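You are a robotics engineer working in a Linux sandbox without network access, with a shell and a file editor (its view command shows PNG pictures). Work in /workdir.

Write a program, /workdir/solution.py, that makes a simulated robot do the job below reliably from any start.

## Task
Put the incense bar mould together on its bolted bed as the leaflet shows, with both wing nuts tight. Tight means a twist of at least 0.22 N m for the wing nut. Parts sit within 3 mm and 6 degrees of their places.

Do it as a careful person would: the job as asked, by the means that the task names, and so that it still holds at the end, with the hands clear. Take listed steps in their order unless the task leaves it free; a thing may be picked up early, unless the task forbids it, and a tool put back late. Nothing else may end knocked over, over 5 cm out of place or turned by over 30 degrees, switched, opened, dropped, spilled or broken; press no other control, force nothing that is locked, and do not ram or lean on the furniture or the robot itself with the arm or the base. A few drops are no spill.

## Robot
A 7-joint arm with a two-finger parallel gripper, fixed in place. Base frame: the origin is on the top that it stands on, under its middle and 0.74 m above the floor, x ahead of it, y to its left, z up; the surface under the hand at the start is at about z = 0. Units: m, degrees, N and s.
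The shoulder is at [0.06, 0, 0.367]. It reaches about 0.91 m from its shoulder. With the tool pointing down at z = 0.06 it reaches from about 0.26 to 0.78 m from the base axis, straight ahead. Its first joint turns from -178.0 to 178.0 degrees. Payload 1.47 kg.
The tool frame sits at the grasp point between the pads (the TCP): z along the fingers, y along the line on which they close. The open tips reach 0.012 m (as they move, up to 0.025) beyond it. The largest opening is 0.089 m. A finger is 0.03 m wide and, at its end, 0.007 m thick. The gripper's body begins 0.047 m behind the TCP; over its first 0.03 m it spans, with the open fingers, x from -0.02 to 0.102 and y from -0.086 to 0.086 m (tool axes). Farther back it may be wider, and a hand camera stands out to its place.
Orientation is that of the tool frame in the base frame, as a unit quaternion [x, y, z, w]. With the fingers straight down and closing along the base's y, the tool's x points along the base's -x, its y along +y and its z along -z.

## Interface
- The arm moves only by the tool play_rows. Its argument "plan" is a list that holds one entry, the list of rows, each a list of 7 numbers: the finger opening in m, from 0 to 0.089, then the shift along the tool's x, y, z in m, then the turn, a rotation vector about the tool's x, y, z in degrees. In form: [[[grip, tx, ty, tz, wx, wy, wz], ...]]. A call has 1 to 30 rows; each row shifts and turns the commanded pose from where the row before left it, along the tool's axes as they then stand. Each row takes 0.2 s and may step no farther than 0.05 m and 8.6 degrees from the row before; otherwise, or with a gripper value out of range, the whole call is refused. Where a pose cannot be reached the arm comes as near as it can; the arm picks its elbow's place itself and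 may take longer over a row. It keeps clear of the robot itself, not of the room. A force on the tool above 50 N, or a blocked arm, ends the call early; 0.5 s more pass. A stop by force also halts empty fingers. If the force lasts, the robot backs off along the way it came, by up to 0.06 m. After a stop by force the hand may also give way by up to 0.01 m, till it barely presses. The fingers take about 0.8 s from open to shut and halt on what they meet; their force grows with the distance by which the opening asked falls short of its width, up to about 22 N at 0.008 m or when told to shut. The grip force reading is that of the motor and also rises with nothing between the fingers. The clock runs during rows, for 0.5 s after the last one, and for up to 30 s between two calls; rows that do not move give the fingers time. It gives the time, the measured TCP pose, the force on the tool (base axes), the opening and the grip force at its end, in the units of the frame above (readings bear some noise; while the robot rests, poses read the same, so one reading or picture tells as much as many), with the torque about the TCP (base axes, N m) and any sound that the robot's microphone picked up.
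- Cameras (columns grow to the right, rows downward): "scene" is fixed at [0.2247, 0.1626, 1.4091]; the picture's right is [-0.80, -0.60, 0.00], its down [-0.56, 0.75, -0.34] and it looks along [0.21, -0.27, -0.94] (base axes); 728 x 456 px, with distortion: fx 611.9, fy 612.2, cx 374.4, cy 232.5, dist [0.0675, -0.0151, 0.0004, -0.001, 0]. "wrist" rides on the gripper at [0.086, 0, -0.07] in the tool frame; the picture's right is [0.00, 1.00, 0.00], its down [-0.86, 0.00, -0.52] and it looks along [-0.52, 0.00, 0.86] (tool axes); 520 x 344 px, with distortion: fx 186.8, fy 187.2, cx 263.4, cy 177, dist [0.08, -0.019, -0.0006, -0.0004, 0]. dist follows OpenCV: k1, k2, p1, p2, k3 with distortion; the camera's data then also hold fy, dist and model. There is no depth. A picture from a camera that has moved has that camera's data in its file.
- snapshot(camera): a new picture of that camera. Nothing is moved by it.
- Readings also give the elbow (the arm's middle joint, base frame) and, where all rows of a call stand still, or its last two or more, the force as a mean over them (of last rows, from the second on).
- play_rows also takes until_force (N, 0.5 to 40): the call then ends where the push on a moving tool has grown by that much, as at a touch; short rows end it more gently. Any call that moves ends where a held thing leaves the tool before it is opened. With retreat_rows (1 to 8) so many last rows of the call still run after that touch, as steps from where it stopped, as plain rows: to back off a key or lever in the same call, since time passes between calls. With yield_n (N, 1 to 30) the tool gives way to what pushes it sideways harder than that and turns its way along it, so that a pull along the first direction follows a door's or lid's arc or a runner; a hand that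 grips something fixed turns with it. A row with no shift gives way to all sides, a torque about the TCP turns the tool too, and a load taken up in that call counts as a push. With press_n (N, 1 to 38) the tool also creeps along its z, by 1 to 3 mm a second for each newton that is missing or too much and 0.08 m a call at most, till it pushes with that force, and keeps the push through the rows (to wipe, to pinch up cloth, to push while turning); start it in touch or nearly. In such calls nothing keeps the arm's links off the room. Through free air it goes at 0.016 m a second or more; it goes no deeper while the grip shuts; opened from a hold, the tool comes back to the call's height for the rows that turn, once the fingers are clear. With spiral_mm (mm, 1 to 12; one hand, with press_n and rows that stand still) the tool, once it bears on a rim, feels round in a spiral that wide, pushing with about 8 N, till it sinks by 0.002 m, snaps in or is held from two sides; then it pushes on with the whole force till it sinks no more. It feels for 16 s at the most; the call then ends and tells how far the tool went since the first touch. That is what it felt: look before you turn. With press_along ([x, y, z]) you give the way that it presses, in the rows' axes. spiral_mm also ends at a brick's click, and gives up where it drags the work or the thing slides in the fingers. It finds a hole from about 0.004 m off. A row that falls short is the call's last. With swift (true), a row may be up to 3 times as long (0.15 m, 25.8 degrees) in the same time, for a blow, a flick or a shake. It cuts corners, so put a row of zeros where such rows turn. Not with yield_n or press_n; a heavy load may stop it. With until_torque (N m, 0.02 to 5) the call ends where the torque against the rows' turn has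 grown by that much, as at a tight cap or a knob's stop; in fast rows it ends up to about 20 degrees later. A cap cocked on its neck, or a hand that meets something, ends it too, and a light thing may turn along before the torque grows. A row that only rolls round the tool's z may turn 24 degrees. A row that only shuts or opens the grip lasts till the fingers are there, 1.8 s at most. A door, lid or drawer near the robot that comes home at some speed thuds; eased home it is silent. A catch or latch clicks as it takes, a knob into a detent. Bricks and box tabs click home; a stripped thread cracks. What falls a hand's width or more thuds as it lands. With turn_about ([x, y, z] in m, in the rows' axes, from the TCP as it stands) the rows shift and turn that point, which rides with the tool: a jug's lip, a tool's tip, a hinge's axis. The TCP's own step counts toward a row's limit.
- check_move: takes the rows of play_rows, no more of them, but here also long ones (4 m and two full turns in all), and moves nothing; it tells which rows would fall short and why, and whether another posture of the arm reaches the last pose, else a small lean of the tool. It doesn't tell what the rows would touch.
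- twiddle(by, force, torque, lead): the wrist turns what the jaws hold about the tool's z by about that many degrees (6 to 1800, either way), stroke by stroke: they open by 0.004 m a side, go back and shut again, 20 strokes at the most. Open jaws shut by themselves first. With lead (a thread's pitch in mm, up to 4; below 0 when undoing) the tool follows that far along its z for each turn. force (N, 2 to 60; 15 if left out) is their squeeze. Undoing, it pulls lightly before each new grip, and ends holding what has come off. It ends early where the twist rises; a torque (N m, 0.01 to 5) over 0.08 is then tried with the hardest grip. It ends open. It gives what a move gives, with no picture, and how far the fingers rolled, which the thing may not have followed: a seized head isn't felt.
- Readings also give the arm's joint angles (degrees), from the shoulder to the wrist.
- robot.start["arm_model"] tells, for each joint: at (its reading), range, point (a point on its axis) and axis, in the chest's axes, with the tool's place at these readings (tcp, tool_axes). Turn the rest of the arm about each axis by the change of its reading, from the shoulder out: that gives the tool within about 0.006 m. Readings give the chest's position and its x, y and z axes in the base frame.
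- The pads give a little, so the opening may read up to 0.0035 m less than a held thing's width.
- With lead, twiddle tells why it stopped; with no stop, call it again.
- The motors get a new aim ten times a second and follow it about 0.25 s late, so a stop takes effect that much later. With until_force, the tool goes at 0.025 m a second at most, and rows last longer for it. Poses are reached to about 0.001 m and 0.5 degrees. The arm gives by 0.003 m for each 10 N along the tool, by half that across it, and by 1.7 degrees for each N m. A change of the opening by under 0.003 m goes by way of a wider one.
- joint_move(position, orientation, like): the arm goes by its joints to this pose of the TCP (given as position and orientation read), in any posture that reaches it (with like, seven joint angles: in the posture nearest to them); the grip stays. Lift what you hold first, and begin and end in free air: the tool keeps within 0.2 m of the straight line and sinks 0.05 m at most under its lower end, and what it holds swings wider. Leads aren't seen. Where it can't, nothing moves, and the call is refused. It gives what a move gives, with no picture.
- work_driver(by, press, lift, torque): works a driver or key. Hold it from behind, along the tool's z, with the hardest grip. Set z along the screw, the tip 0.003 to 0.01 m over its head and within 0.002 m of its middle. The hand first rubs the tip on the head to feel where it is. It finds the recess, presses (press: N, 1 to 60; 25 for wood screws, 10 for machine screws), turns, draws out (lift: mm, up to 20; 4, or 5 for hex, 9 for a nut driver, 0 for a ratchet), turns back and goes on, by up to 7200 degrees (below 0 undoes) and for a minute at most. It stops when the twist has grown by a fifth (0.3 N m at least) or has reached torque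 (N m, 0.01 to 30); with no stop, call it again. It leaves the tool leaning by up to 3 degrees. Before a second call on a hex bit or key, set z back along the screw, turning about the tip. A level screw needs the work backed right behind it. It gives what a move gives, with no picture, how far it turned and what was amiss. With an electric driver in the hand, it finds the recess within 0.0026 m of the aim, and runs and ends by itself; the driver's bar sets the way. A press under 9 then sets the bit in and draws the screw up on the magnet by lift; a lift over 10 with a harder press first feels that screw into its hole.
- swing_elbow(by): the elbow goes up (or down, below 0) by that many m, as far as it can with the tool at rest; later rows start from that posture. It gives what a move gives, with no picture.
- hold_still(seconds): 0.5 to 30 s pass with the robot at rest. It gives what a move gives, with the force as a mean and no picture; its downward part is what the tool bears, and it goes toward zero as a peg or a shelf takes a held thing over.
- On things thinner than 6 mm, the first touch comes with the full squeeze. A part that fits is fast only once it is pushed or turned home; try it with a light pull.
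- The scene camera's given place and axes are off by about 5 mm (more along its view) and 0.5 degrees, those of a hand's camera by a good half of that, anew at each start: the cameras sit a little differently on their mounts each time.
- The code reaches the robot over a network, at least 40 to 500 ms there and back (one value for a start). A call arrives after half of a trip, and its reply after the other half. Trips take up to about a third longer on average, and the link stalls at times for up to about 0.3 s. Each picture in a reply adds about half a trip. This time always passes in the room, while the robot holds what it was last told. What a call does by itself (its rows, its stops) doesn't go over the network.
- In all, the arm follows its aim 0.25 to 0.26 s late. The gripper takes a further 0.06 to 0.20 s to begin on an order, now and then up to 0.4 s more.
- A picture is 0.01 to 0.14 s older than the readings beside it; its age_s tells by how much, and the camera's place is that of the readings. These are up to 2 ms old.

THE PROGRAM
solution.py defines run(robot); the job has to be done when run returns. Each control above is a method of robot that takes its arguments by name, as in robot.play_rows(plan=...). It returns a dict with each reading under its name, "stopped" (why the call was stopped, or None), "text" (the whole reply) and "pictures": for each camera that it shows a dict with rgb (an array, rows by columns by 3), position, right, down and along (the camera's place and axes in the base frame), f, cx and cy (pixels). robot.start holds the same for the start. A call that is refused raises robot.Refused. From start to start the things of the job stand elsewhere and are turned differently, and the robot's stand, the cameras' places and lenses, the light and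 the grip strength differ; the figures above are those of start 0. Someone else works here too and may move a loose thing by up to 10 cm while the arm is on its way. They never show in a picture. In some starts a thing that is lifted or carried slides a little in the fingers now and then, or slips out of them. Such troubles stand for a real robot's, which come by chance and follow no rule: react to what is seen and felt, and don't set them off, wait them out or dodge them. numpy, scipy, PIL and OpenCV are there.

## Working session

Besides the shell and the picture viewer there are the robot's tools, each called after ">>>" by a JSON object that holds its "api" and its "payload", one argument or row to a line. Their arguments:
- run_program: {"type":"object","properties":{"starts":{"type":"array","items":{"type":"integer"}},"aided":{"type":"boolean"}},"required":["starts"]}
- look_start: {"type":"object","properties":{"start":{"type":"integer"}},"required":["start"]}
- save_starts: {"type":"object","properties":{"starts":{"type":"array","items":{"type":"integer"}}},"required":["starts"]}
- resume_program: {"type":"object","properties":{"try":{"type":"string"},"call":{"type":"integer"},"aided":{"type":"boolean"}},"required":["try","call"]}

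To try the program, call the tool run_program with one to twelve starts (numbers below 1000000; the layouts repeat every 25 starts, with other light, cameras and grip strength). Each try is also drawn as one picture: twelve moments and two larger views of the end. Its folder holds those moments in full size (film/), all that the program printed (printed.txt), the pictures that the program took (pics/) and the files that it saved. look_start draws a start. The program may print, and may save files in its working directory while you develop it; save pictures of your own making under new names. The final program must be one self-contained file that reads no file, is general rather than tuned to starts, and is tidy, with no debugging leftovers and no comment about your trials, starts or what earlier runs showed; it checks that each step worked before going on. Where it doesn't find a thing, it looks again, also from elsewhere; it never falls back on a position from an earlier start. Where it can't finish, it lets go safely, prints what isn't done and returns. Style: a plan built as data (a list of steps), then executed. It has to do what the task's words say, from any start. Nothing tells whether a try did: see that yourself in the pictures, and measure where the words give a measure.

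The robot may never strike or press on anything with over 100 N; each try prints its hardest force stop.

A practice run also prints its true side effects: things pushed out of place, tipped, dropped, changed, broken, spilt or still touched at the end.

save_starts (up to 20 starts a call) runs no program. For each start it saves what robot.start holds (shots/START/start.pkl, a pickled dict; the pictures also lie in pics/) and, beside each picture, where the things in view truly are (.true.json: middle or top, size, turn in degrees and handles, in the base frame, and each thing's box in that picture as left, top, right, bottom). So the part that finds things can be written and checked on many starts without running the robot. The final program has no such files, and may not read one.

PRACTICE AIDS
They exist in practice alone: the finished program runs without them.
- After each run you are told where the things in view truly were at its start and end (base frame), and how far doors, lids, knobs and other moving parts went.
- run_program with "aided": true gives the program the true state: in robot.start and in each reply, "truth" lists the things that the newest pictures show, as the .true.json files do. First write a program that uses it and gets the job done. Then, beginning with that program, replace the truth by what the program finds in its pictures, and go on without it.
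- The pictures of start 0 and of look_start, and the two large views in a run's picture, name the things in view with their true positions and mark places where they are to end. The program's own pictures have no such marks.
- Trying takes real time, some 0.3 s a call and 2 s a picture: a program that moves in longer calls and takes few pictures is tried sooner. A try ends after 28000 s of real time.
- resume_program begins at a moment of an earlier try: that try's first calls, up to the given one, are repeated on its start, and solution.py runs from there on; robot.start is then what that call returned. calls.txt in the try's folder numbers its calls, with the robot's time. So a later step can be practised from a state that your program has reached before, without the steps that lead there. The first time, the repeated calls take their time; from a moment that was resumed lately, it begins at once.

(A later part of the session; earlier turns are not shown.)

```bash
cd /workdir; cat src/g_bench.py
```

```text
# ---------------------------------------------------------------- the bench

STOCK = {LINER: 1, COMB: 2, WALL: 4, RAMMER: 3, BAR: 1, NUT: 2}
STATIONS = [(0, 0), (-0.25, 0), (0.28, 0), (-0.25, -0.14), (0, -0.14), (0.33, -0.14), (0.3, 0.15), (0, 0.15), (-0.2, 0.1)]
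SURE = 0.8
CELL = 4 * MM
PLAN_VIEW = np.stack(np.meshgrid(np.arange(-0.6, 1.2, CELL), np.arange(-1.0, 1.0, CELL), 0.0, indexing="ij"), -1)[:, :, 0]


def cells(points):
    """The indices of these points in a plan view of the table."""
    index = np.round((points[..., :2] - PLAN_VIEW[0, 0, :2]) / CELL).astype(int)
    return tuple(np.moveaxis(np.clip(index, 0, np.array(PLAN_VIEW.shape[:2]) - 1), -1, 0))


@dataclass(eq=False)
class Part:
    shape: Shape
    pose: np.ndarray
    fallen: bool = False
    views: list = field(default_factory=list)   # if it lies anyhow: the pictures that tell how
    seat: np.ndarray = None     # its seat, once it is in it
    held: np.ndarray = None     # its pose in the hand, while it is held
    gripped: np.ndarray = None  # the same, when the fingers shut


def overlap(shape, A, B):
    """Whether two parts of this shape would share more room than they do by touching."""
    return np.mean(depth_in(shape.solids, apply(inv(A) @ B, shape.skin * [1, 0, 1])) < 0.5 * MM) > 0.15


def gaps(solids, T, clouds):
    """The gaps between boxes at the pose T and the table, and then each of these clouds of points."""
    tips = corners(solids)
    low, high = tips.min(axis=0) - 0.01, tips.max(axis=0) + 0.01
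    found = [apply(T, tips)[:, 2].min()]
    for points in clouds:
        points = (points - T[:3, 3]) @ T[:3, :3]
        points = points[((points > low) & (points < high)).all(axis=1)]
        if len(points):
            found.append(depth_in(solids, points).min())
    return np.array(found)


def clear_of_stand(hand, body):
    """The hand's pose, moved outwards until these points of it can rise past the stand's plate."""
    for shift in np.arange(0, 0.16, 0.01):
        moved = pose(pose(yaw=azimuth(hand))[:3, 0] * shift) @ hand
        points = apply(moved, body)
        if not ((points > STAND[0, 0] - [0.004, 0.004, 1]) & (points < STAND[0, 1] + 0.004)).all(axis=1).any():
            break
    return moved


def over_roof(route, body, roof):
    """Hand poses along this route that keep these points of the hand over the roof; they rise once and sink once."""
    way = route[:1] + [T for a, b in itertools.pairwise(route) for T in sweep(a, b, 3)]
    planned = np.array([T[2, 3] for T in way])
    need = planned + [(roof[cells(points)] - points[:, 2]).max() for points in (apply(T, body) for T in way)]
    need = np.maximum(ndimage.maximum_filter1d(need, 7), np.minimum(planned, planned[[0, -1]].min()))
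    need[[0, -1]] = np.maximum(need, planned)[[0, -1]]
    heights = np.minimum(np.maximum.accumulate(need), np.maximum.accumulate(need[::-1])[::-1])
    return [raised(T, dz) for T, dz in zip(way, heights - planned)][::3]


class Bench:
    """What is known of the bed and the things around it, and the way through them."""

    def __init__(self, arm):
        self.arm = arm
        self.bed = None
        self.parts = []
        self.lost = []          # parts that are no longer where they were
        self.phantoms = []      # poses at which a part seemed to lie, but did not
        self.bare = np.zeros(PLAN_VIEW.shape[:2], bool)
        self.rng = np.random.default_rng(0)
        self.fixtures = {}
        self.fix("stand", pose(), STAND, 10 * MM)

    def fix(self, name, T, solids, pitch=4 * MM):
        self.fixtures[name] = (T, solids, apply(T, skin(solids, pitch)))

    def things(self, skip=None):
        """(pose, boxes, points on their surface) of all that is known to stand on the table."""
        parts = [(part.pose, part.shape.solids, apply(part.pose, part.shape.skin))
                 for part in self.parts if part is not skip]
        return [*self.fixtures.values(), *parts]

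    def clouds(self, T, skip=None, radius=0.3):
        """The surface points of each thing, as far as they are near this pose."""
        near = [points[np.linalg.norm(points - T[:3, 3], axis=1) < radius] for *_, points in self.things(skip)]
        return [points for points in near if len(points)]

    def screens(self, T, skip=None):
        """The things that may hide a part at this pose."""
        near = [other for other in self.parts if other is not skip and distance(other.pose, T) < 0.2]
        return [(self.bed, POSTS)] + [(other.pose, other.shape.solids) for other in near]

    def relief(self, skip=None):
        """A plan view of how high things stand."""
        points = np.vstack([points for *_, points in self.things(skip)])
        heights = np.zeros(PLAN_VIEW.shape[:2], np.float32)
        np.maximum.at(heights, cells(points), points[:, 2])
        return heights

    def loose(self, shape):
        return [part for part in self.parts if part.shape is shape and part.seat is None]

    def lose(self, part, phantom=False):
        self.parts.remove(part)
        self.lost.append(part)
        self.phantoms += [part.pose] * phantom

    # moving about

    def travel(self, goal, load=None, down=True):
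        """Takes the hand to the goal, or over it, as low as the things on the way allow.

        A load may come in lengthwise, if that keeps it lower than the straight way does.
        """
        arm = self.arm
        body = skin(hand_solids(max(arm.grip, arm.opening)), 8 * MM)
        if load:
            body = np.vstack([body, apply(load.held, load.shape.skin)])
        disc = cv2.getStructuringElement(cv2.MORPH_ELLIPSE, (7, 7))
        roof = np.maximum(cv2.dilate(self.relief(load), disc), 22 * MM) + 11 * MM
        first, last = clear_of_stand(arm.hand, body), clear_of_stand(goal, body)
        routes = [[first, last]]
        if load:
            ahead = (last @ load.held)[:3, 0] * [1, 1, 0] * (load.shape.size[0] / 2 + 0.035)
            vias = [clear_of_stand(pose(side * ahead) @ last, body) for side in (1, -1)]
            routes += [[first, via, last] for via in vias if strain(via) < np.inf]
        way = min((over_roof(route, body, roof) for route in routes),
                  key=lambda way: sum(T[2, 3] ** 2 for T in way))
        stops = [first] * 2 * bool(distance(arm.hand, first)) + way[:1] * 2 * bool(distance(first, way[0])) + way[1:]
        if not down or distance(way[-1], goal) < 1 * MM:
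            goal = way[-1]
        else:
            stops += [way[-1]] + [last] * 2 * bool(distance(last, goal)) + [goal]
        poses = [T for a, b in zip([arm.hand] + stops, stops) for T in line(a, b, 0.02 if load else 0.036)]
        stopped = arm.follow(poses, rest=1)
        if not stopped and distance(arm.hand, goal) > 6 * MM:
            stopped = arm.move(goal, rest=1)
        if stopped or down and (distance(arm.hand, goal) > 6 * MM or angle_between(arm.hand, goal) > 3):
            raise Setback(f"the hand did not get there ({stopped or 'out of reach'})")

    def view_of(self, point, height=0.40):
        self.travel(overhead(point, height), down=False)
        return self.arm.look()

    # finding things

    def find_bed(self):
        """Looks round from high up until two pictures agree on the bed; gives the pictures."""
        arm = self.arm
        arm.lift(max(0.38 - arm.hand[2, 3], 0))
        rounds = itertools.product((0.41, 0.55, 0.3), (-20, 35, -45, 60, 10, -80, 95))
        for count, (radius, bearing) in enumerate(rounds):
            goal = overhead(apply(pose(SHOULDER * [1, 1, 0], bearing), (radius, 0, 0)), 0.48)
            if count == 0:
                arm.unfold(goal)
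            arm.follow(sweep(arm.hand, goal), rest=1)
            first = arm.look()
            guess = spot_bed(first)
            if guess is not None:
                arm.follow(sweep(arm.hand, overhead(guess[:3, 3], 0.41)), rest=1)
                second = arm.look()
                self.bed = spot_bed(second)
                if self.bed is not None and distance(self.bed, guess) < 0.02:
                    return [first, second]
        raise Setback("the bed is not to be seen")

    def take_stock(self):
        """Finds the bed, the leaflet and the parts, and calibrates the camera on the bed."""
        arm, lens = self.arm, self.arm.lens
        views = self.find_bed()
        table = apply(self.bed, [(x * MM, y * MM, 0) for x in range(-200, 200, 10) for y in range(-200, 200, 10)])
        lens.gain = 100 / np.median(sample(views[1].raw, views[1].project(table)), axis=0)
        views += [self.view_of(apply(self.bed, (x, y, 0))) for x, y in STATIONS[1:3]]
        self.bed, _ = calibrate(views, self.bed, lens)
        leaflets = [found for view in views for found in detect(LEAFLET, view, 2) if found.seen > 0.3]
        if leaflets:
            leaflet = max(leaflets, key=lambda found: found.match)
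            self.fix("leaflet", leaflet.pose, LEAFLET.solids + np.array([[-8], [8]]) * MM, 11 * MM)
        close = []
        for bearing, height in ((130, 0.26), (45, 0.22), (-45, 0.3), (-130, 0.24)):
            self.travel(gaze(self.bed[:3, 3], height, azimuth(self.bed) + bearing), down=False)
            close.append(arm.look())
        self.bed, misfit = calibrate(views + close, self.bed, lens)
        if misfit > 0.6:
            raise Setback("the pictures do not agree on the bed")
        self.fix("plate", self.bed, PLATE)
        self.fix("posts", self.bed, POSTS)
        for view in views + close:
            colours, pixels = colours_at(view, view.project(PLAN_VIEW)), view.project(PLAN_VIEW)
            grey = (np.ptp(colours, axis=2) < 14) & (abs(colours.mean(axis=2) - 100) < 30)
            self.bare |= grey & view.in_frame(pixels, 35)
        for shape in STOCK:
            self.gather(shape, views[1:])
        self.add_supports()

    def is_new(self, shape, T):
        """Whether a part at this pose would be on the bench, and none of those that are known."""
        known = [part for part in self.parts if part.shape is shape]
        x, y, _ = apply(inv(self.bed), T[:3, 3])
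        return (len(known) < STOCK[shape] and -0.44 < x < 0.55 and abs(y) < 0.4
                and not any(overlap(shape, part.pose, T) for part in known))

    def gather(self, shape, views):
        """Adds the upright parts of this shape that the pictures show."""
        fits = [found for view in views for found in detect(shape, view, STOCK[shape] + 2)]
        for found in sorted(fits, key=lambda found: -found.match - 0.2 * found.seen):
            if found.match > SURE and found.seen > 0.6 and self.is_new(shape, found.pose):
                self.parts.append(Part(shape, found.pose))

    def add_supports(self):
        """Adds the liner's rest and the rack, which are known by the parts that stand on them."""
        liners, walls, rammers = ([part.pose for part in self.loose(shape) if part.pose[2, 3] > 4 * MM]
                                  for shape in (LINER, WALL, RAMMER))
        if liners:
            self.fix("rest", liners[0], REST)
        if walls:
            floor = pose(np.mean(walls, axis=0)[:3, 3] * [1, 1, 0], yaw_of(walls[0]))
            side = sum((inv(floor) @ T)[1, 3] for T in rammers)
            self.fix("rack", floor, rack_solids(-66 if side > 0 else -183, 66 if side < 0 else 183))

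    def look_round(self, point, height):
        """Pictures of this place from the left, from the robot's side and from the right."""
        views = []
        for bearing, lean in ((80, -3), (0, 32), (-80, -3)):
            ways = [(abs(yaw) / 20 + abs(tip) / 8, gaze(point, height, azimuth(pose(point)) + bearing + yaw, lean + tip))
                    for yaw in (0, 20, -20, 40, -40) for tip in (0, 10, -10, -20, -35)]
            self.travel(min(ways, key=lambda way: way[0] + min(strain(way[1]), 99))[1], down=False)
            views.append(self.arm.look())
        return views

    def appraise(self, shape, T, views):
        """Fits a part that seems to lie at T; gives how credible that is, and the part."""
        screens = self.screens(T)
        found = fit(shape, plainest(shape, T), views, ANYHOW, 2.5, screens)
        part, merit = Part(shape, plainest(shape, found.pose), True, list(views)), found.match
        level = min(np.array([0, 12, 18]) * MM, key=lambda level: abs(level - found.pose[2, 3]))
        if tilt_of(found.pose) < 15 and abs(level - found.pose[2, 3]) < 3 * MM:
            upright = fit(shape, pose((*found.pose[:2, 3], level), yaw_of(found.pose)), views, ON_TABLE, 2.5, screens)
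            if upright.match > found.match - 0.04 and angle_between(upright.pose, found.pose) * shape.size[0] < 0.6:
                part = Part(shape, upright.pose, True)
        doubts = sum(distance(T, part.pose) < 8 * MM and angle_between(T, part.pose) < 20 for T in self.phantoms)
        merit -= absurdity(shape, part.pose, self.things()) + max(0.7 - found.seen, 0) + 0.15 * doubts
        return merit * self.is_new(shape, part.pose), part

    def recover(self, shape, expected, height=0.28):
        """Looks for a part that lies anyhow near this pose; tells whether one was found."""
        views = self.look_round(apply(expected, shape.middle) * [1, 1, 0] + [0, 0, 0.025], height)
        for part in self.loose(shape):
            found = fit(shape, part.pose, views, ANYHOW if part.views else ON_TABLE, 5, self.screens(part.pose, part))
            if found.match > SURE and found.seen > 0.6:
                part.pose = found.pose
        guesses = likely_poses(shape, views, self.parts, expected, self.rng)
        merit, part = max((self.appraise(shape, T, views) for T in guesses), key=lambda pair: pair[0])
        if merit > 0.55:
            self.parts.append(part)
        return merit > 0.55

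    def find_lost(self):
        """Looks for each lost part where it was last, and then all round there."""
        while self.lost:
            part = self.lost[-1]
            for x, y, height in [(0, 0, 0.28), (0, 0, 0.2), *circle(0, 0, 0.12, 0.25, 5)[1:]]:
                if self.recover(part.shape, pose((x, y, 0)) @ part.pose, height):
                    break
            self.lost.remove(part)

    def search(self, shape):
        """Looks from one place after another until a loose part of this shape is known."""
        for anyhow, (x, y) in itertools.product((False, True), STATIONS):
            if self.loose(shape):
                return
            place = self.bed @ pose((x, y, 0))
            self.recover(shape, place) if anyhow else self.gather(shape, [self.view_of(place[:3, 3])])
        if not self.loose(shape):
            raise Impasse(f"no {shape.name} is to be seen")
```

```bash
cd /workdir; cat src/i_work.py src/z_run.txt
```

```text
# ---------------------------------------------------------------- taking parts and putting them down

class Handler:
    """Takes parts from wherever they lie, and stands them on free places."""

    def __init__(self, arm, bench):
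        self.arm, self.bench = arm, bench
        self.failed = []        # hand poses that did not work out

    def effort(self, hand, grasp, clouds):
        """How awkward it is to have the hand at this pose, and to go there and away again."""
        cost = max(strain(hand), strain(backed(hand, 0.06))) if lean_of(hand) < STEEPEST else np.inf
        wide = grasp.width + grasp.spare
        for opening, T in ((wide, hand), (grasp.width, hand), (wide, backed(hand, 0.03)), (grasp.width, raised(hand, 0.02))):
            if cost < np.inf:
                room = gaps(hand_solids(opening), T, clouds) / MM
                cost += (np.maximum(7 - room, 0) ** 2).sum() / 25 if room.min() > 0.9 else np.inf
        return cost + 6 * sum(distance(hand, T) < 0.012 and angle_between(hand, T) < 12 for T in self.failed)

    def check_place(self, part):
        """Fits a lying part anew with a new picture; forgets it if it is no longer there."""
        shape, view, screens = part.shape, self.arm.look(), self.bench.screens(part.pose, part)
        if part.views:
            part.views.append(view)
            guess = plainest(shape, fit(shape, part.pose, part.views, ANYHOW, 4, screens).pose)
            found = fit(shape, guess, [view], ANYHOW / 10, 2, screens)
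        else:
            guesses = part.pose, best_of(shape, along(part.pose, 6 * MM, 1 * MM), view, screens)
            found = max((fit(shape, T, [view], ON_TABLE, 5, screens) for T in guesses), key=lambda found: found.match)
        if found.match < (0.4 if part.fallen else 0.5) and (found.seen > 0.25 or not part.views):
            self.bench.lose(part, phantom=True)
            raise Setback(f"the {shape.name} is not where it was")
        part.pose = found.pose

    def grip(self, part, grasp):
        """Goes to a part, looking at it on the way, and shuts the fingers on it."""
        arm, shape, goal = self.arm, part.shape, part.pose @ grasp.hand
        points = apply(inv(grasp.hand), shape.skin)
        over = tip_depth(grasp.width) - points[abs(points[:, 0]) < 20 * MM, 2].min() + 5 * MM
        arm.grip = grasp.width + grasp.spare
        if part.views:      # its pose is less sure, so the fingers open as wide as there is room
            clouds = self.bench.clouds(goal, part)
            arm.grip = max([arm.grip] + [wide for wide in arm.grip + np.array([4, 8, 14]) * MM if wide < WIDEST
                                         and gaps(hand_solids(wide), goal, clouds).min() > 2 * MM])
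        self.failed.append(goal)
        self.bench.travel(backed(goal, over + 0.04))
        self.check_place(part)
        arm.move(backed(part.pose @ grasp.hand, over), step=0.015, rest=1)
        self.check_place(part)
        goal = part.pose @ grasp.hand
        arm.settle(backed(goal, over))
        arm.move(backed(arm.hand, -(inv(arm.hand) @ goal)[2, 3]), step=3 * MM, until_force=5)
        if (inv(arm.hand) @ goal)[2, 3] > 3 * MM:
            raise Setback(f"the fingers met something beside the {shape.name}")
        arm.settle(goal)
        arm.set_grip(0)
        if not -3.6 * MM < arm.opening - grasp.width < 1.5 * MM or arm.opening < 1.5 * MM:
            self.bench.lose(part, phantom=arm.opening < 1.5 * MM)
            raise Setback(f"the fingers missed the {shape.name}")
        self.failed.pop()
        off = as_motion(inv(arm.hand) @ part.pose @ grasp.hand)
        part.held = part.gripped = motion(off * [1, 0, 1, 0, 1, 0]) @ inv(grasp.hand)
        arm.holding = arm.opening

    def take(self, part, grasp):
        self.grip(part, grasp)
        if self.arm.lift(0.018, step=0.005, until_force=15):
            self.failed.append(part.pose @ grasp.hand)
            self.let_go(part, grasp.spare)
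            self.bench.lose(part)
            raise Setback(f"the {part.shape.name} is stuck")

    def let_go(self, part, spare):
        part.pose, part.held = self.arm.hand @ part.held, None
        self.arm.set_grip(self.arm.opening + spare)

    def free_place(self, part):
        """A pose of the hand in which it can put the held part down on bare table."""
        arm, bench = self.arm, self.bench
        _, lying = attitude(part.shape, part.held)
        room = ndimage.distance_transform_edt(bench.bare & (bench.relief(part) == 0)) * CELL
        places = []
        for x, y, yaw in itertools.product(np.arange(-0.3, 0.4, 0.025), np.arange(-0.25, 0.25, 0.025), range(0, 360, 20)):
            spot = apply(bench.bed, (x, y, 0)) * [1, 1, 0]
            if room[cells(spot)] > 0.025:
                T = pose(spot, yaw) @ lying
                hand = T @ inv(part.held)
                (radius, *_, spin, sideways, _, _), free = polar(hand), room[cells(apply(T, part.shape.skin))].min()
                places.append((distance(hand, arm.hand) / 0.15 + abs(spin - polar(arm.hand)[3]) / 120 + 4 * abs(sideways)
                               + 20 * max(0.33 - radius, radius - 0.65, 0) + (max(0.05 - free, 0) / 0.012) ** 2
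                               + strain(hand), hand))
        grasp, best, least = Grasp(inv(part.held), arm.opening, 12 * MM, 0), None, np.inf
        for cost, hand in sorted(places, key=lambda place: place[0]):
            if cost >= least:
                break
            cost += self.effort(raised(hand, 3 * MM), grasp, bench.clouds(hand, part))
            if cost < least:
                best, least = hand, cost
        if best is None:
            raise Setback("there is no free place on the table")
        return best

    def put_down(self, part):
        """Stands the held part on a free place, as upright as its grasp allows, and looks at it anew."""
        arm, hand = self.arm, self.free_place(part)
        self.failed.append(hand)
        self.bench.travel(raised(hand, 0.025), part)
        self.failed.pop()
        arm.lift(hand[2, 3] - arm.hand[2, 3] - 0.5 * MM, step=2 * MM, until_force=4)
        self.let_go(part, 3 * MM)
        arm.set_grip(arm.opening + 10 * MM)
        self.bench.lose(part)
        arm.move(backed(arm.hand, 0.06), step=0.01)

    def topple(self, part):
        """Turns a wall that is held by its long edges over between the fingers, so that they hold its faces.

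        With the fingers pointing a little upwards and opened a little, it tips onto the lower pad.
        """
        arm, bench = self.arm, self.bench
        relief, ways = bench.relief(part), []
        for bearing, side in itertools.product(range(-50, 51, 10), (1, -1)):
            hand = pose(SHOULDER * [1, 1, 0], azimuth(bench.bed) + bearing) @ pose((0.42, 0, 0.23), roll=180 + side * 112)
            below = relief[cells(apply(hand, skin(boxes((-110, 110, -60, 60, -330, 60)), 0.01)))]
            ways.append((below.max() + 5 * below.mean() + 0.1 * distance(hand, arm.hand) + abs(bearing) / 2000, hand))
        bench.travel(min(ways, key=lambda way: way[0])[1], part, down=False)
        x, _, inner = apply(part.held, WALL.middle) - [0, 0, WALL.size[1] / 2]
        arm.set_grip(WALL.size[2] + 6 * MM)
        arm.play([np.zeros(6)] * 3)
        arm.set_grip(0)
        part.held = part.gripped = pose((x, 0, inner + tip_depth(WALL.size[1]) - tip_depth(WALL.size[2])), roll=180)
        arm.holding = WALL.size[1]
        if not 1.5 * MM < arm.opening < 7 * MM:
            raise Setback("the wall did not turn over")

    def relay(self, parts):
        """Moves one of these parts to a free place, on its way to standing upright there."""
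        best, least = None, np.inf
        for part in parts:
            clouds, own = self.bench.clouds(part.pose, part), [apply(part.pose, part.shape.skin)]
            for grasp in sorted(any_grasps(part), key=lambda grasp: grasp.cost):
                if grasp.cost >= least:
                    break
                hand = part.pose @ grasp.hand
                if strain(hand) == np.inf or gaps(hand_solids(grasp.width + 3 * MM), hand, own).min() < 0.6 * MM:
                    continue
                cost = grasp.cost + (2 if can_topple(part.shape, grasp) else attitude(part.shape, inv(grasp.hand))[0])
                cost += self.effort(hand, grasp, clouds) if cost < least else 0
                if cost < least:
                    best, least = (part, grasp), cost
        if best is None:
            raise Setback(f"there is no way to take the {parts[0].shape.name}")
        part, grasp = best
        self.take(part, grasp)
        if can_topple(part.shape, grasp):
            self.topple(part)
        self.put_down(part)

    def regroup(self):
        """After a setback: puts down what is still in the hand, and draws the open fingers back."""
        arm = self.arm
        for part in [part for part in self.bench.parts if part.held is not None]:
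            arm.set_grip(0)
            if arm.opening > 1.5 * MM:
                arm.holding = arm.opening
                self.put_down(part)
                return
            part.pose, part.held = arm.hand @ part.held, None
            self.bench.lose(part)
        if arm.grip == 0 and arm.opening > 1.5 * MM:
            arm.set_grip(arm.opening + 6 * MM)
        arm.move(backed(arm.hand, 0.04), step=0.01, until_force=15)


# ---------------------------------------------------------------- fitting parts

PITCH = 1.25 * MM
THREAD = 8.3 * MM       # how far a nut runs down its stud
TWIST = 0.55            # N m; the reading includes some friction, so it is well over what counts as tight
NUDGES = [(0, 0), (1, 0), (-1, 0), (0, 1), (0, -1), (2, 0), (-2, 0)]


def turns_of(shape, seat):
    """The poses in which a part may sit in this seat."""
    return [seat @ pose(yaw=yaw) for yaw in range(0, 360, shape.period)]


def sits(shape, T, seat):
    return any(distance(T, seat) < 2.8 * MM and angle_between(T, seat) < 4 for seat in turns_of(shape, seat))


def on_stud(T, seat):
    """Whether a nut is on the stud of this seat, at any height."""
    x, y, z = (inv(seat) @ T)[:3, 3]
    return np.hypot(x, y) < 3 * MM and z > -3 * MM and tilt_of(T) < 12


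class Fitter(Handler):
    """Puts parts in their seats."""

    def choose(self, parts, seats, grasps):
        """The best (part, grasp, seat, drop): drop is how far over the seat the fingers have to let go."""
        best, least = None, np.inf
        for part in parts:
            here, there = self.bench.clouds(part.pose, part), self.bench.clouds(seats[0], part)
            for grasp in grasps:
                hand = part.pose @ grasp.hand
                cost = grasp.cost + tilt_of(part.pose) / 12
                cost += self.effort(hand, grasp, here) if cost < least else 0
                for seat in seats if cost < least else ():
                    for drop in np.arange(0, 0.62 * part.shape.entry, 2) * MM:
                        total = cost + drop / (3 * MM) + self.effort(raised(seat @ grasp.hand, drop), grasp, there)
                        if total < least:
                            best, least = (part, grasp, seat, drop), total
                        if total < np.inf:
                            break
        return best

    def fetch(self, shape, seats, grasps):
        """Takes a part so that it can go into one of these seats, and gives what choose gives.

        If none lies right for that, it lays one anew and gives None. Parts that have fallen come
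        first, since they may be in the way of others.
        """
        self.bench.search(shape)
        parts = [part for part in self.bench.loose(shape) if part.fallen] or self.bench.loose(shape)
        choice = self.choose([part for part in parts if not (shape is NUT and part.views)], seats, grasps)
        self.take(*choice[:2]) if choice else self.relay(parts)
        return choice

    def check_hold(self, part):
        """Fits the held part anew, since it may have slid in the fingers."""
        view = self.arm.look()
        part.held = inv(view.hand) @ fit_held(part.shape, view.hand @ part.gripped, view).pose

    def lowest(self, part, seat):
        """How far the held part's lowest point is over its seat."""
        return apply(self.arm.hand @ part.held, corners(part.shape.solids))[:, 2].min() - seat[2, 3]

    def enter(self, part, aim):
        """Brings the part over its pins, slots or studs and a little way into them; tells whether it went in.

        Between the combs one end goes in first, is pushed home lengthwise, and then the other end follows.
        """
        arm, shape = self.arm, part.shape
        rear = -np.sign(part.held[0, 0])
        end = np.array([rear * shape.size[0] / 2, 0, 0]) * shape.slotted
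        start = raised(aim, (shape.entry + 3) * MM)
        if shape.slotted:
            start = start @ pose(end - [rear * 2.5 * MM, 0, 0], pitch=rear * 5) @ pose(-end)
        arm.move(start @ inv(part.held), step=0.01, rest=1)
        self.check_hold(part)
        arm.settle(start @ inv(part.held), apply(part.held, end))
        arm.lift((shape.entry - 6) * MM - self.lowest(part, aim), step=1 * MM, until_force=3 if shape.slotted else 5)
        if self.lowest(part, aim) > (shape.entry - 4) * MM:
            return False
        if not shape.slotted:
            return True
        level = raised(aim, self.lowest(part, aim))
        for shift, pitch, guard in ((1.2, 5, {"until_force": 5}), (0.6, 0, {"until_torque": 0.15})):
            goal = level @ pose(end + [rear * shift * MM, 0, 0], pitch=rear * pitch) @ pose(-end) @ inv(part.held)
            arm.follow(line(arm.hand, goal, 1 * MM, 0.5), **guard)
        return tilt_of(arm.hand @ part.held) < 1.2

    def lower(self, part, seat, drop, free):
        """Feels the part down to its seat, giving way to what pushes it aside; tells whether it got there."""
        arm = self.arm
        for _ in range(8):
            left, push = self.lowest(part, seat) - drop + 0.7 * MM, arm.force - free
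            if left < 1.2 * MM or push[2] > 10:
                break
            side = np.where(abs(push[:2]) > 3, np.sign(push[:2]), 0) * MM
            arm.move(pose((*side, -min(left, 9 * MM))) @ arm.hand, step=2 * MM, until_force=5)
            if self.lowest(part, seat) - drop + 0.7 * MM > left - 1 * MM:
                break
        return self.lowest(part, seat) < drop + 3 * MM

    def insert(self, part, seat, drop):
        arm, shape = self.arm, part.shape
        self.bench.travel(raised(seat, shape.entry * MM + 0.016) @ inv(part.held), part)
        self.check_hold(part)
        free = arm.force
        for nudge in NUDGES:
            if self.enter(part, seat @ pose(np.r_[nudge, 0] * MM)) and self.lower(part, seat, drop, free):
                return
            arm.lift((shape.entry + 4) * MM - self.lowest(part, seat), step=0.01)
        raise Setback(f"the {shape.name} does not go in")

    def check_seat(self, part, seat):
        """Looks at the part from two heights, and makes sure that it sits in its seat."""
        views = []
        for rise in (0.025, 0.05):
            self.arm.lift(rise, step=0.0125, rest=1)
            views.append(self.arm.look())
        found = fit(part.shape, seat, views, IN_SEAT, screens=self.bench.screens(seat, part))
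        if found.match < 0.5 or not sits(part.shape, found.pose, seat):
            self.bench.lose(part)
            raise Setback(f"the {part.shape.name} does not sit in its place")
        part.pose, part.seat = found.pose, seat

    def vacant(self, shape, seats):
        """Those of these seats that are still empty. A part that has fallen right into one may stay there."""
        self.bench.find_lost()
        for part, seat in itertools.product(self.bench.loose(shape), seats):
            if shape is not NUT and sits(shape, part.pose, seat):
                part.seat = seat
        taken = [part.seat for part in self.bench.parts if part.shape is shape and part.seat is not None]
        return [seat for seat in seats if not any(distance(seat, other) < 1 * MM for other in taken)]

    def fill(self, step):
        """Does a step of the plan: fills its seats, one after the other."""
        seats = [self.bench.bed @ seat for seat in step.seats]
        for _ in range(len(seats) + 5):
            vacant = self.vacant(step.shape, seats)
            if not vacant:
                return
            step.method(self, step.shape, vacant[0])
        raise Setback(f"the {step.shape.name} does not come to stand upright")

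    def fit_part(self, shape, seat):
        choice = self.fetch(shape, turns_of(shape, seat), seating_grasps(shape))
        if choice:
            part, grasp, seat, drop = choice
            self.insert(part, seat, drop)
            if shape is COMB:   # to the outer end of its play, which leaves most room for the walls
                self.arm.move(pose(-1.3 * MM * seat[:3, 1]) @ self.arm.hand, step=0.5 * MM, until_force=5)
            self.let_go(part, grasp.spare)
            self.check_seat(part, seat)

    # wing nuts

    def caught(self):
        """Whether a light pull shows that the held nut is on its thread."""
        return bool(self.arm.lift(5 * MM, step=1 * MM, until_force=5))

    def start_nut(self, part, seat):
        """Sets the held nut on its stud and starts the thread; half a turn is enough."""
        arm = self.arm
        for nudge in NUDGES:
            aim = seat @ pose(np.r_[nudge, NUT.entry + 6] * MM) @ inv(part.held)
            self.bench.travel(aim, part)
            arm.settle(aim, part.held[:3, 3])
            arm.lift(-12 * MM, step=1.5 * MM, until_force=4)
            arm.play([[0, 0, 0, 0, 0, 15]] * 12, press_n=5)
            if self.caught():
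                return
        raise Setback("the wing nut does not catch its thread")

    def regrip(self, start):
        """Opens the fingers wider than the wings, turns back to this pose and shuts them again."""
        arm = self.arm
        arm.grip, arm.holding = 0.05, 0.0
        angle = wrap(yaw_of(inv(arm.hand) @ start) + 200) - 200
        arm.follow([arm.hand] + [start @ pose(yaw=-angle * k / 8) for k in range(7, -1, -1)], rest=1)
        if distance(arm.hand, start) > 1.2 * MM:
            arm.settle(start)
        arm.set_grip(0)
        if not 1 * MM < arm.opening < 7 * MM:
            raise Setback("the fingers missed the wings")

    def turn_on(self, start, step):
        """Turns clockwise, following the thread, to half a turn from start; tells whether the twist stopped it."""
        angles = np.arange(180, wrap(yaw_of(inv(start) @ self.arm.hand) - 90) + 93, -step)[::-1]
        return self.arm.follow([start @ pose((0, 0, PITCH * angle / 360), angle) for angle in angles], until_torque=0.15)

    def tighten(self):
        """Turns on by small steps; tells whether the twist has reached its mark."""
        arm = self.arm
        for count in range(14):
            arm.play([[0, 0, 0, 0, 0, 4], np.zeros(6), np.zeros(6)])
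            if arm.torque[2] > TWIST:
                return True
            if count >= 2 and arm.torque[2] < 0.12:
                break
        return False

    def screw_down(self, start, height):
        """Turns the held nut, which is this high over its seat, stroke by stroke until it is tight."""
        for stroke in range(19):
            hand = raised(start, max(height - PITCH * stroke / 2, 0))
            if stroke:
                self.regrip(hand)
            for _ in range(3):
                if not self.turn_on(hand, 22.5 if hand[2, 3] - start[2, 3] > 2 * MM else 12):
                    break
                if self.tighten():
                    return
        raise Setback("the wing nut does not come tight")

    def fit_nut(self, shape, seat):
        arm, bench = self.arm, self.bench
        seat = pose(seat[:3, 3], azimuth(seat) + 90)
        grasps = [grasp for grasp in seating_grasps(shape) if grasp.cost == 0]
        part = next((part for part in bench.loose(shape) if on_stud(part.pose, seat)), None)
        if part:
            part.pose, part.views = pose((*seat[:2, 3], part.pose[2, 3]), yaw_of(part.pose)), []
            grasp = min(grasps, key=lambda grasp: abs(wrist_state(part.pose @ grasp.hand)[1]))
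            self.grip(part, grasp)
            height = part.pose[2, 3] - seat[2, 3] if self.caught() else None
        else:
            choice = self.fetch(shape, [raised(seat, THREAD)], grasps)
            if not choice:
                return
            part, grasp, height = *choice[:2], None
        seat = min(turns_of(shape, seat), key=lambda seat: wrist_state(seat @ grasp.hand)[1])
        if height is None:
            self.start_nut(part, seat)
        part.pose, part.held = seat, None
        try:
            self.screw_down(seat @ grasp.hand, THREAD if height is None else height)
        except Setback:
            bench.lose(part)
            raise
        seat = pose(seat[:3, 3], yaw_of(arm.hand))
        arm.set_grip(0.03)
        self.check_seat(part, seat)


# ---------------------------------------------------------------- the job

@dataclass
class Step:
    title: str
    shape: Shape
    seats: list
    method: callable = Fitter.fit_part


def seat_at(x, y, z, yaw=0):
    """A pose on the bed, whose origin is under its middle and whose x runs along it."""
    return pose(np.array([x, y, z]) * MM, yaw)


PLAN = [Step("the liner on the pins", LINER, [seat_at(0, 0, 12)]),
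        Step("the end combs, teeth inwards", COMB, [seat_at(95, 0, 18, 90), seat_at(-95, 0, 18, -90)]),
        Step("the walls in the slots", WALL, [seat_at(0, y, 18) for y in (-9, 9, -27, 27)]),
        Step("the rammers between the walls", RAMMER, [seat_at(0, y, 18) for y in (-18, 18, 0)]),
        Step("the press bar on the studs", BAR, [seat_at(0, 0, 75.7, 90)]),
        Step("the wing nuts, tight", NUT, [seat_at(0, y, 87.7) for y in (56, -56)], Fitter.fit_nut)]
ATTEMPTS = 12


def persist(fitter, action, *arguments):
    """Tries an action, and again after each setback."""
    for attempt in range(ATTEMPTS):
        try:
            if attempt:
                fitter.regroup()
            return action(*arguments)
        except Setback as setback:
            print(f"Setback: {setback}.")
    raise Impasse("there were too many setbacks")


def withdraw(fitter):
    """Leaves the hand empty, open and clear of everything."""
    fitter.regroup()
    fitter.arm.grip = WIDEST / 2
    fitter.arm.lift(max(0.25 - fitter.arm.hand[2, 3], 0), rest=2)


def run(robot):
    arm = Arm(robot)
    fitter = Fitter(arm, Bench(arm))
    to_do = list(PLAN)
    try:
        persist(fitter, fitter.bench.take_stock)
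        while to_do:
            persist(fitter, fitter.fill, to_do[0])
            print(f"Done: {to_do.pop(0).title}.")
    except Impasse as impasse:
        print(f"Stopped, since {impasse}. Not done: {'; '.join(step.title for step in to_do)}.")
    try:
        persist(fitter, withdraw, fitter)
    except Impasse:
        print("The hand could not be drawn clear.")
```

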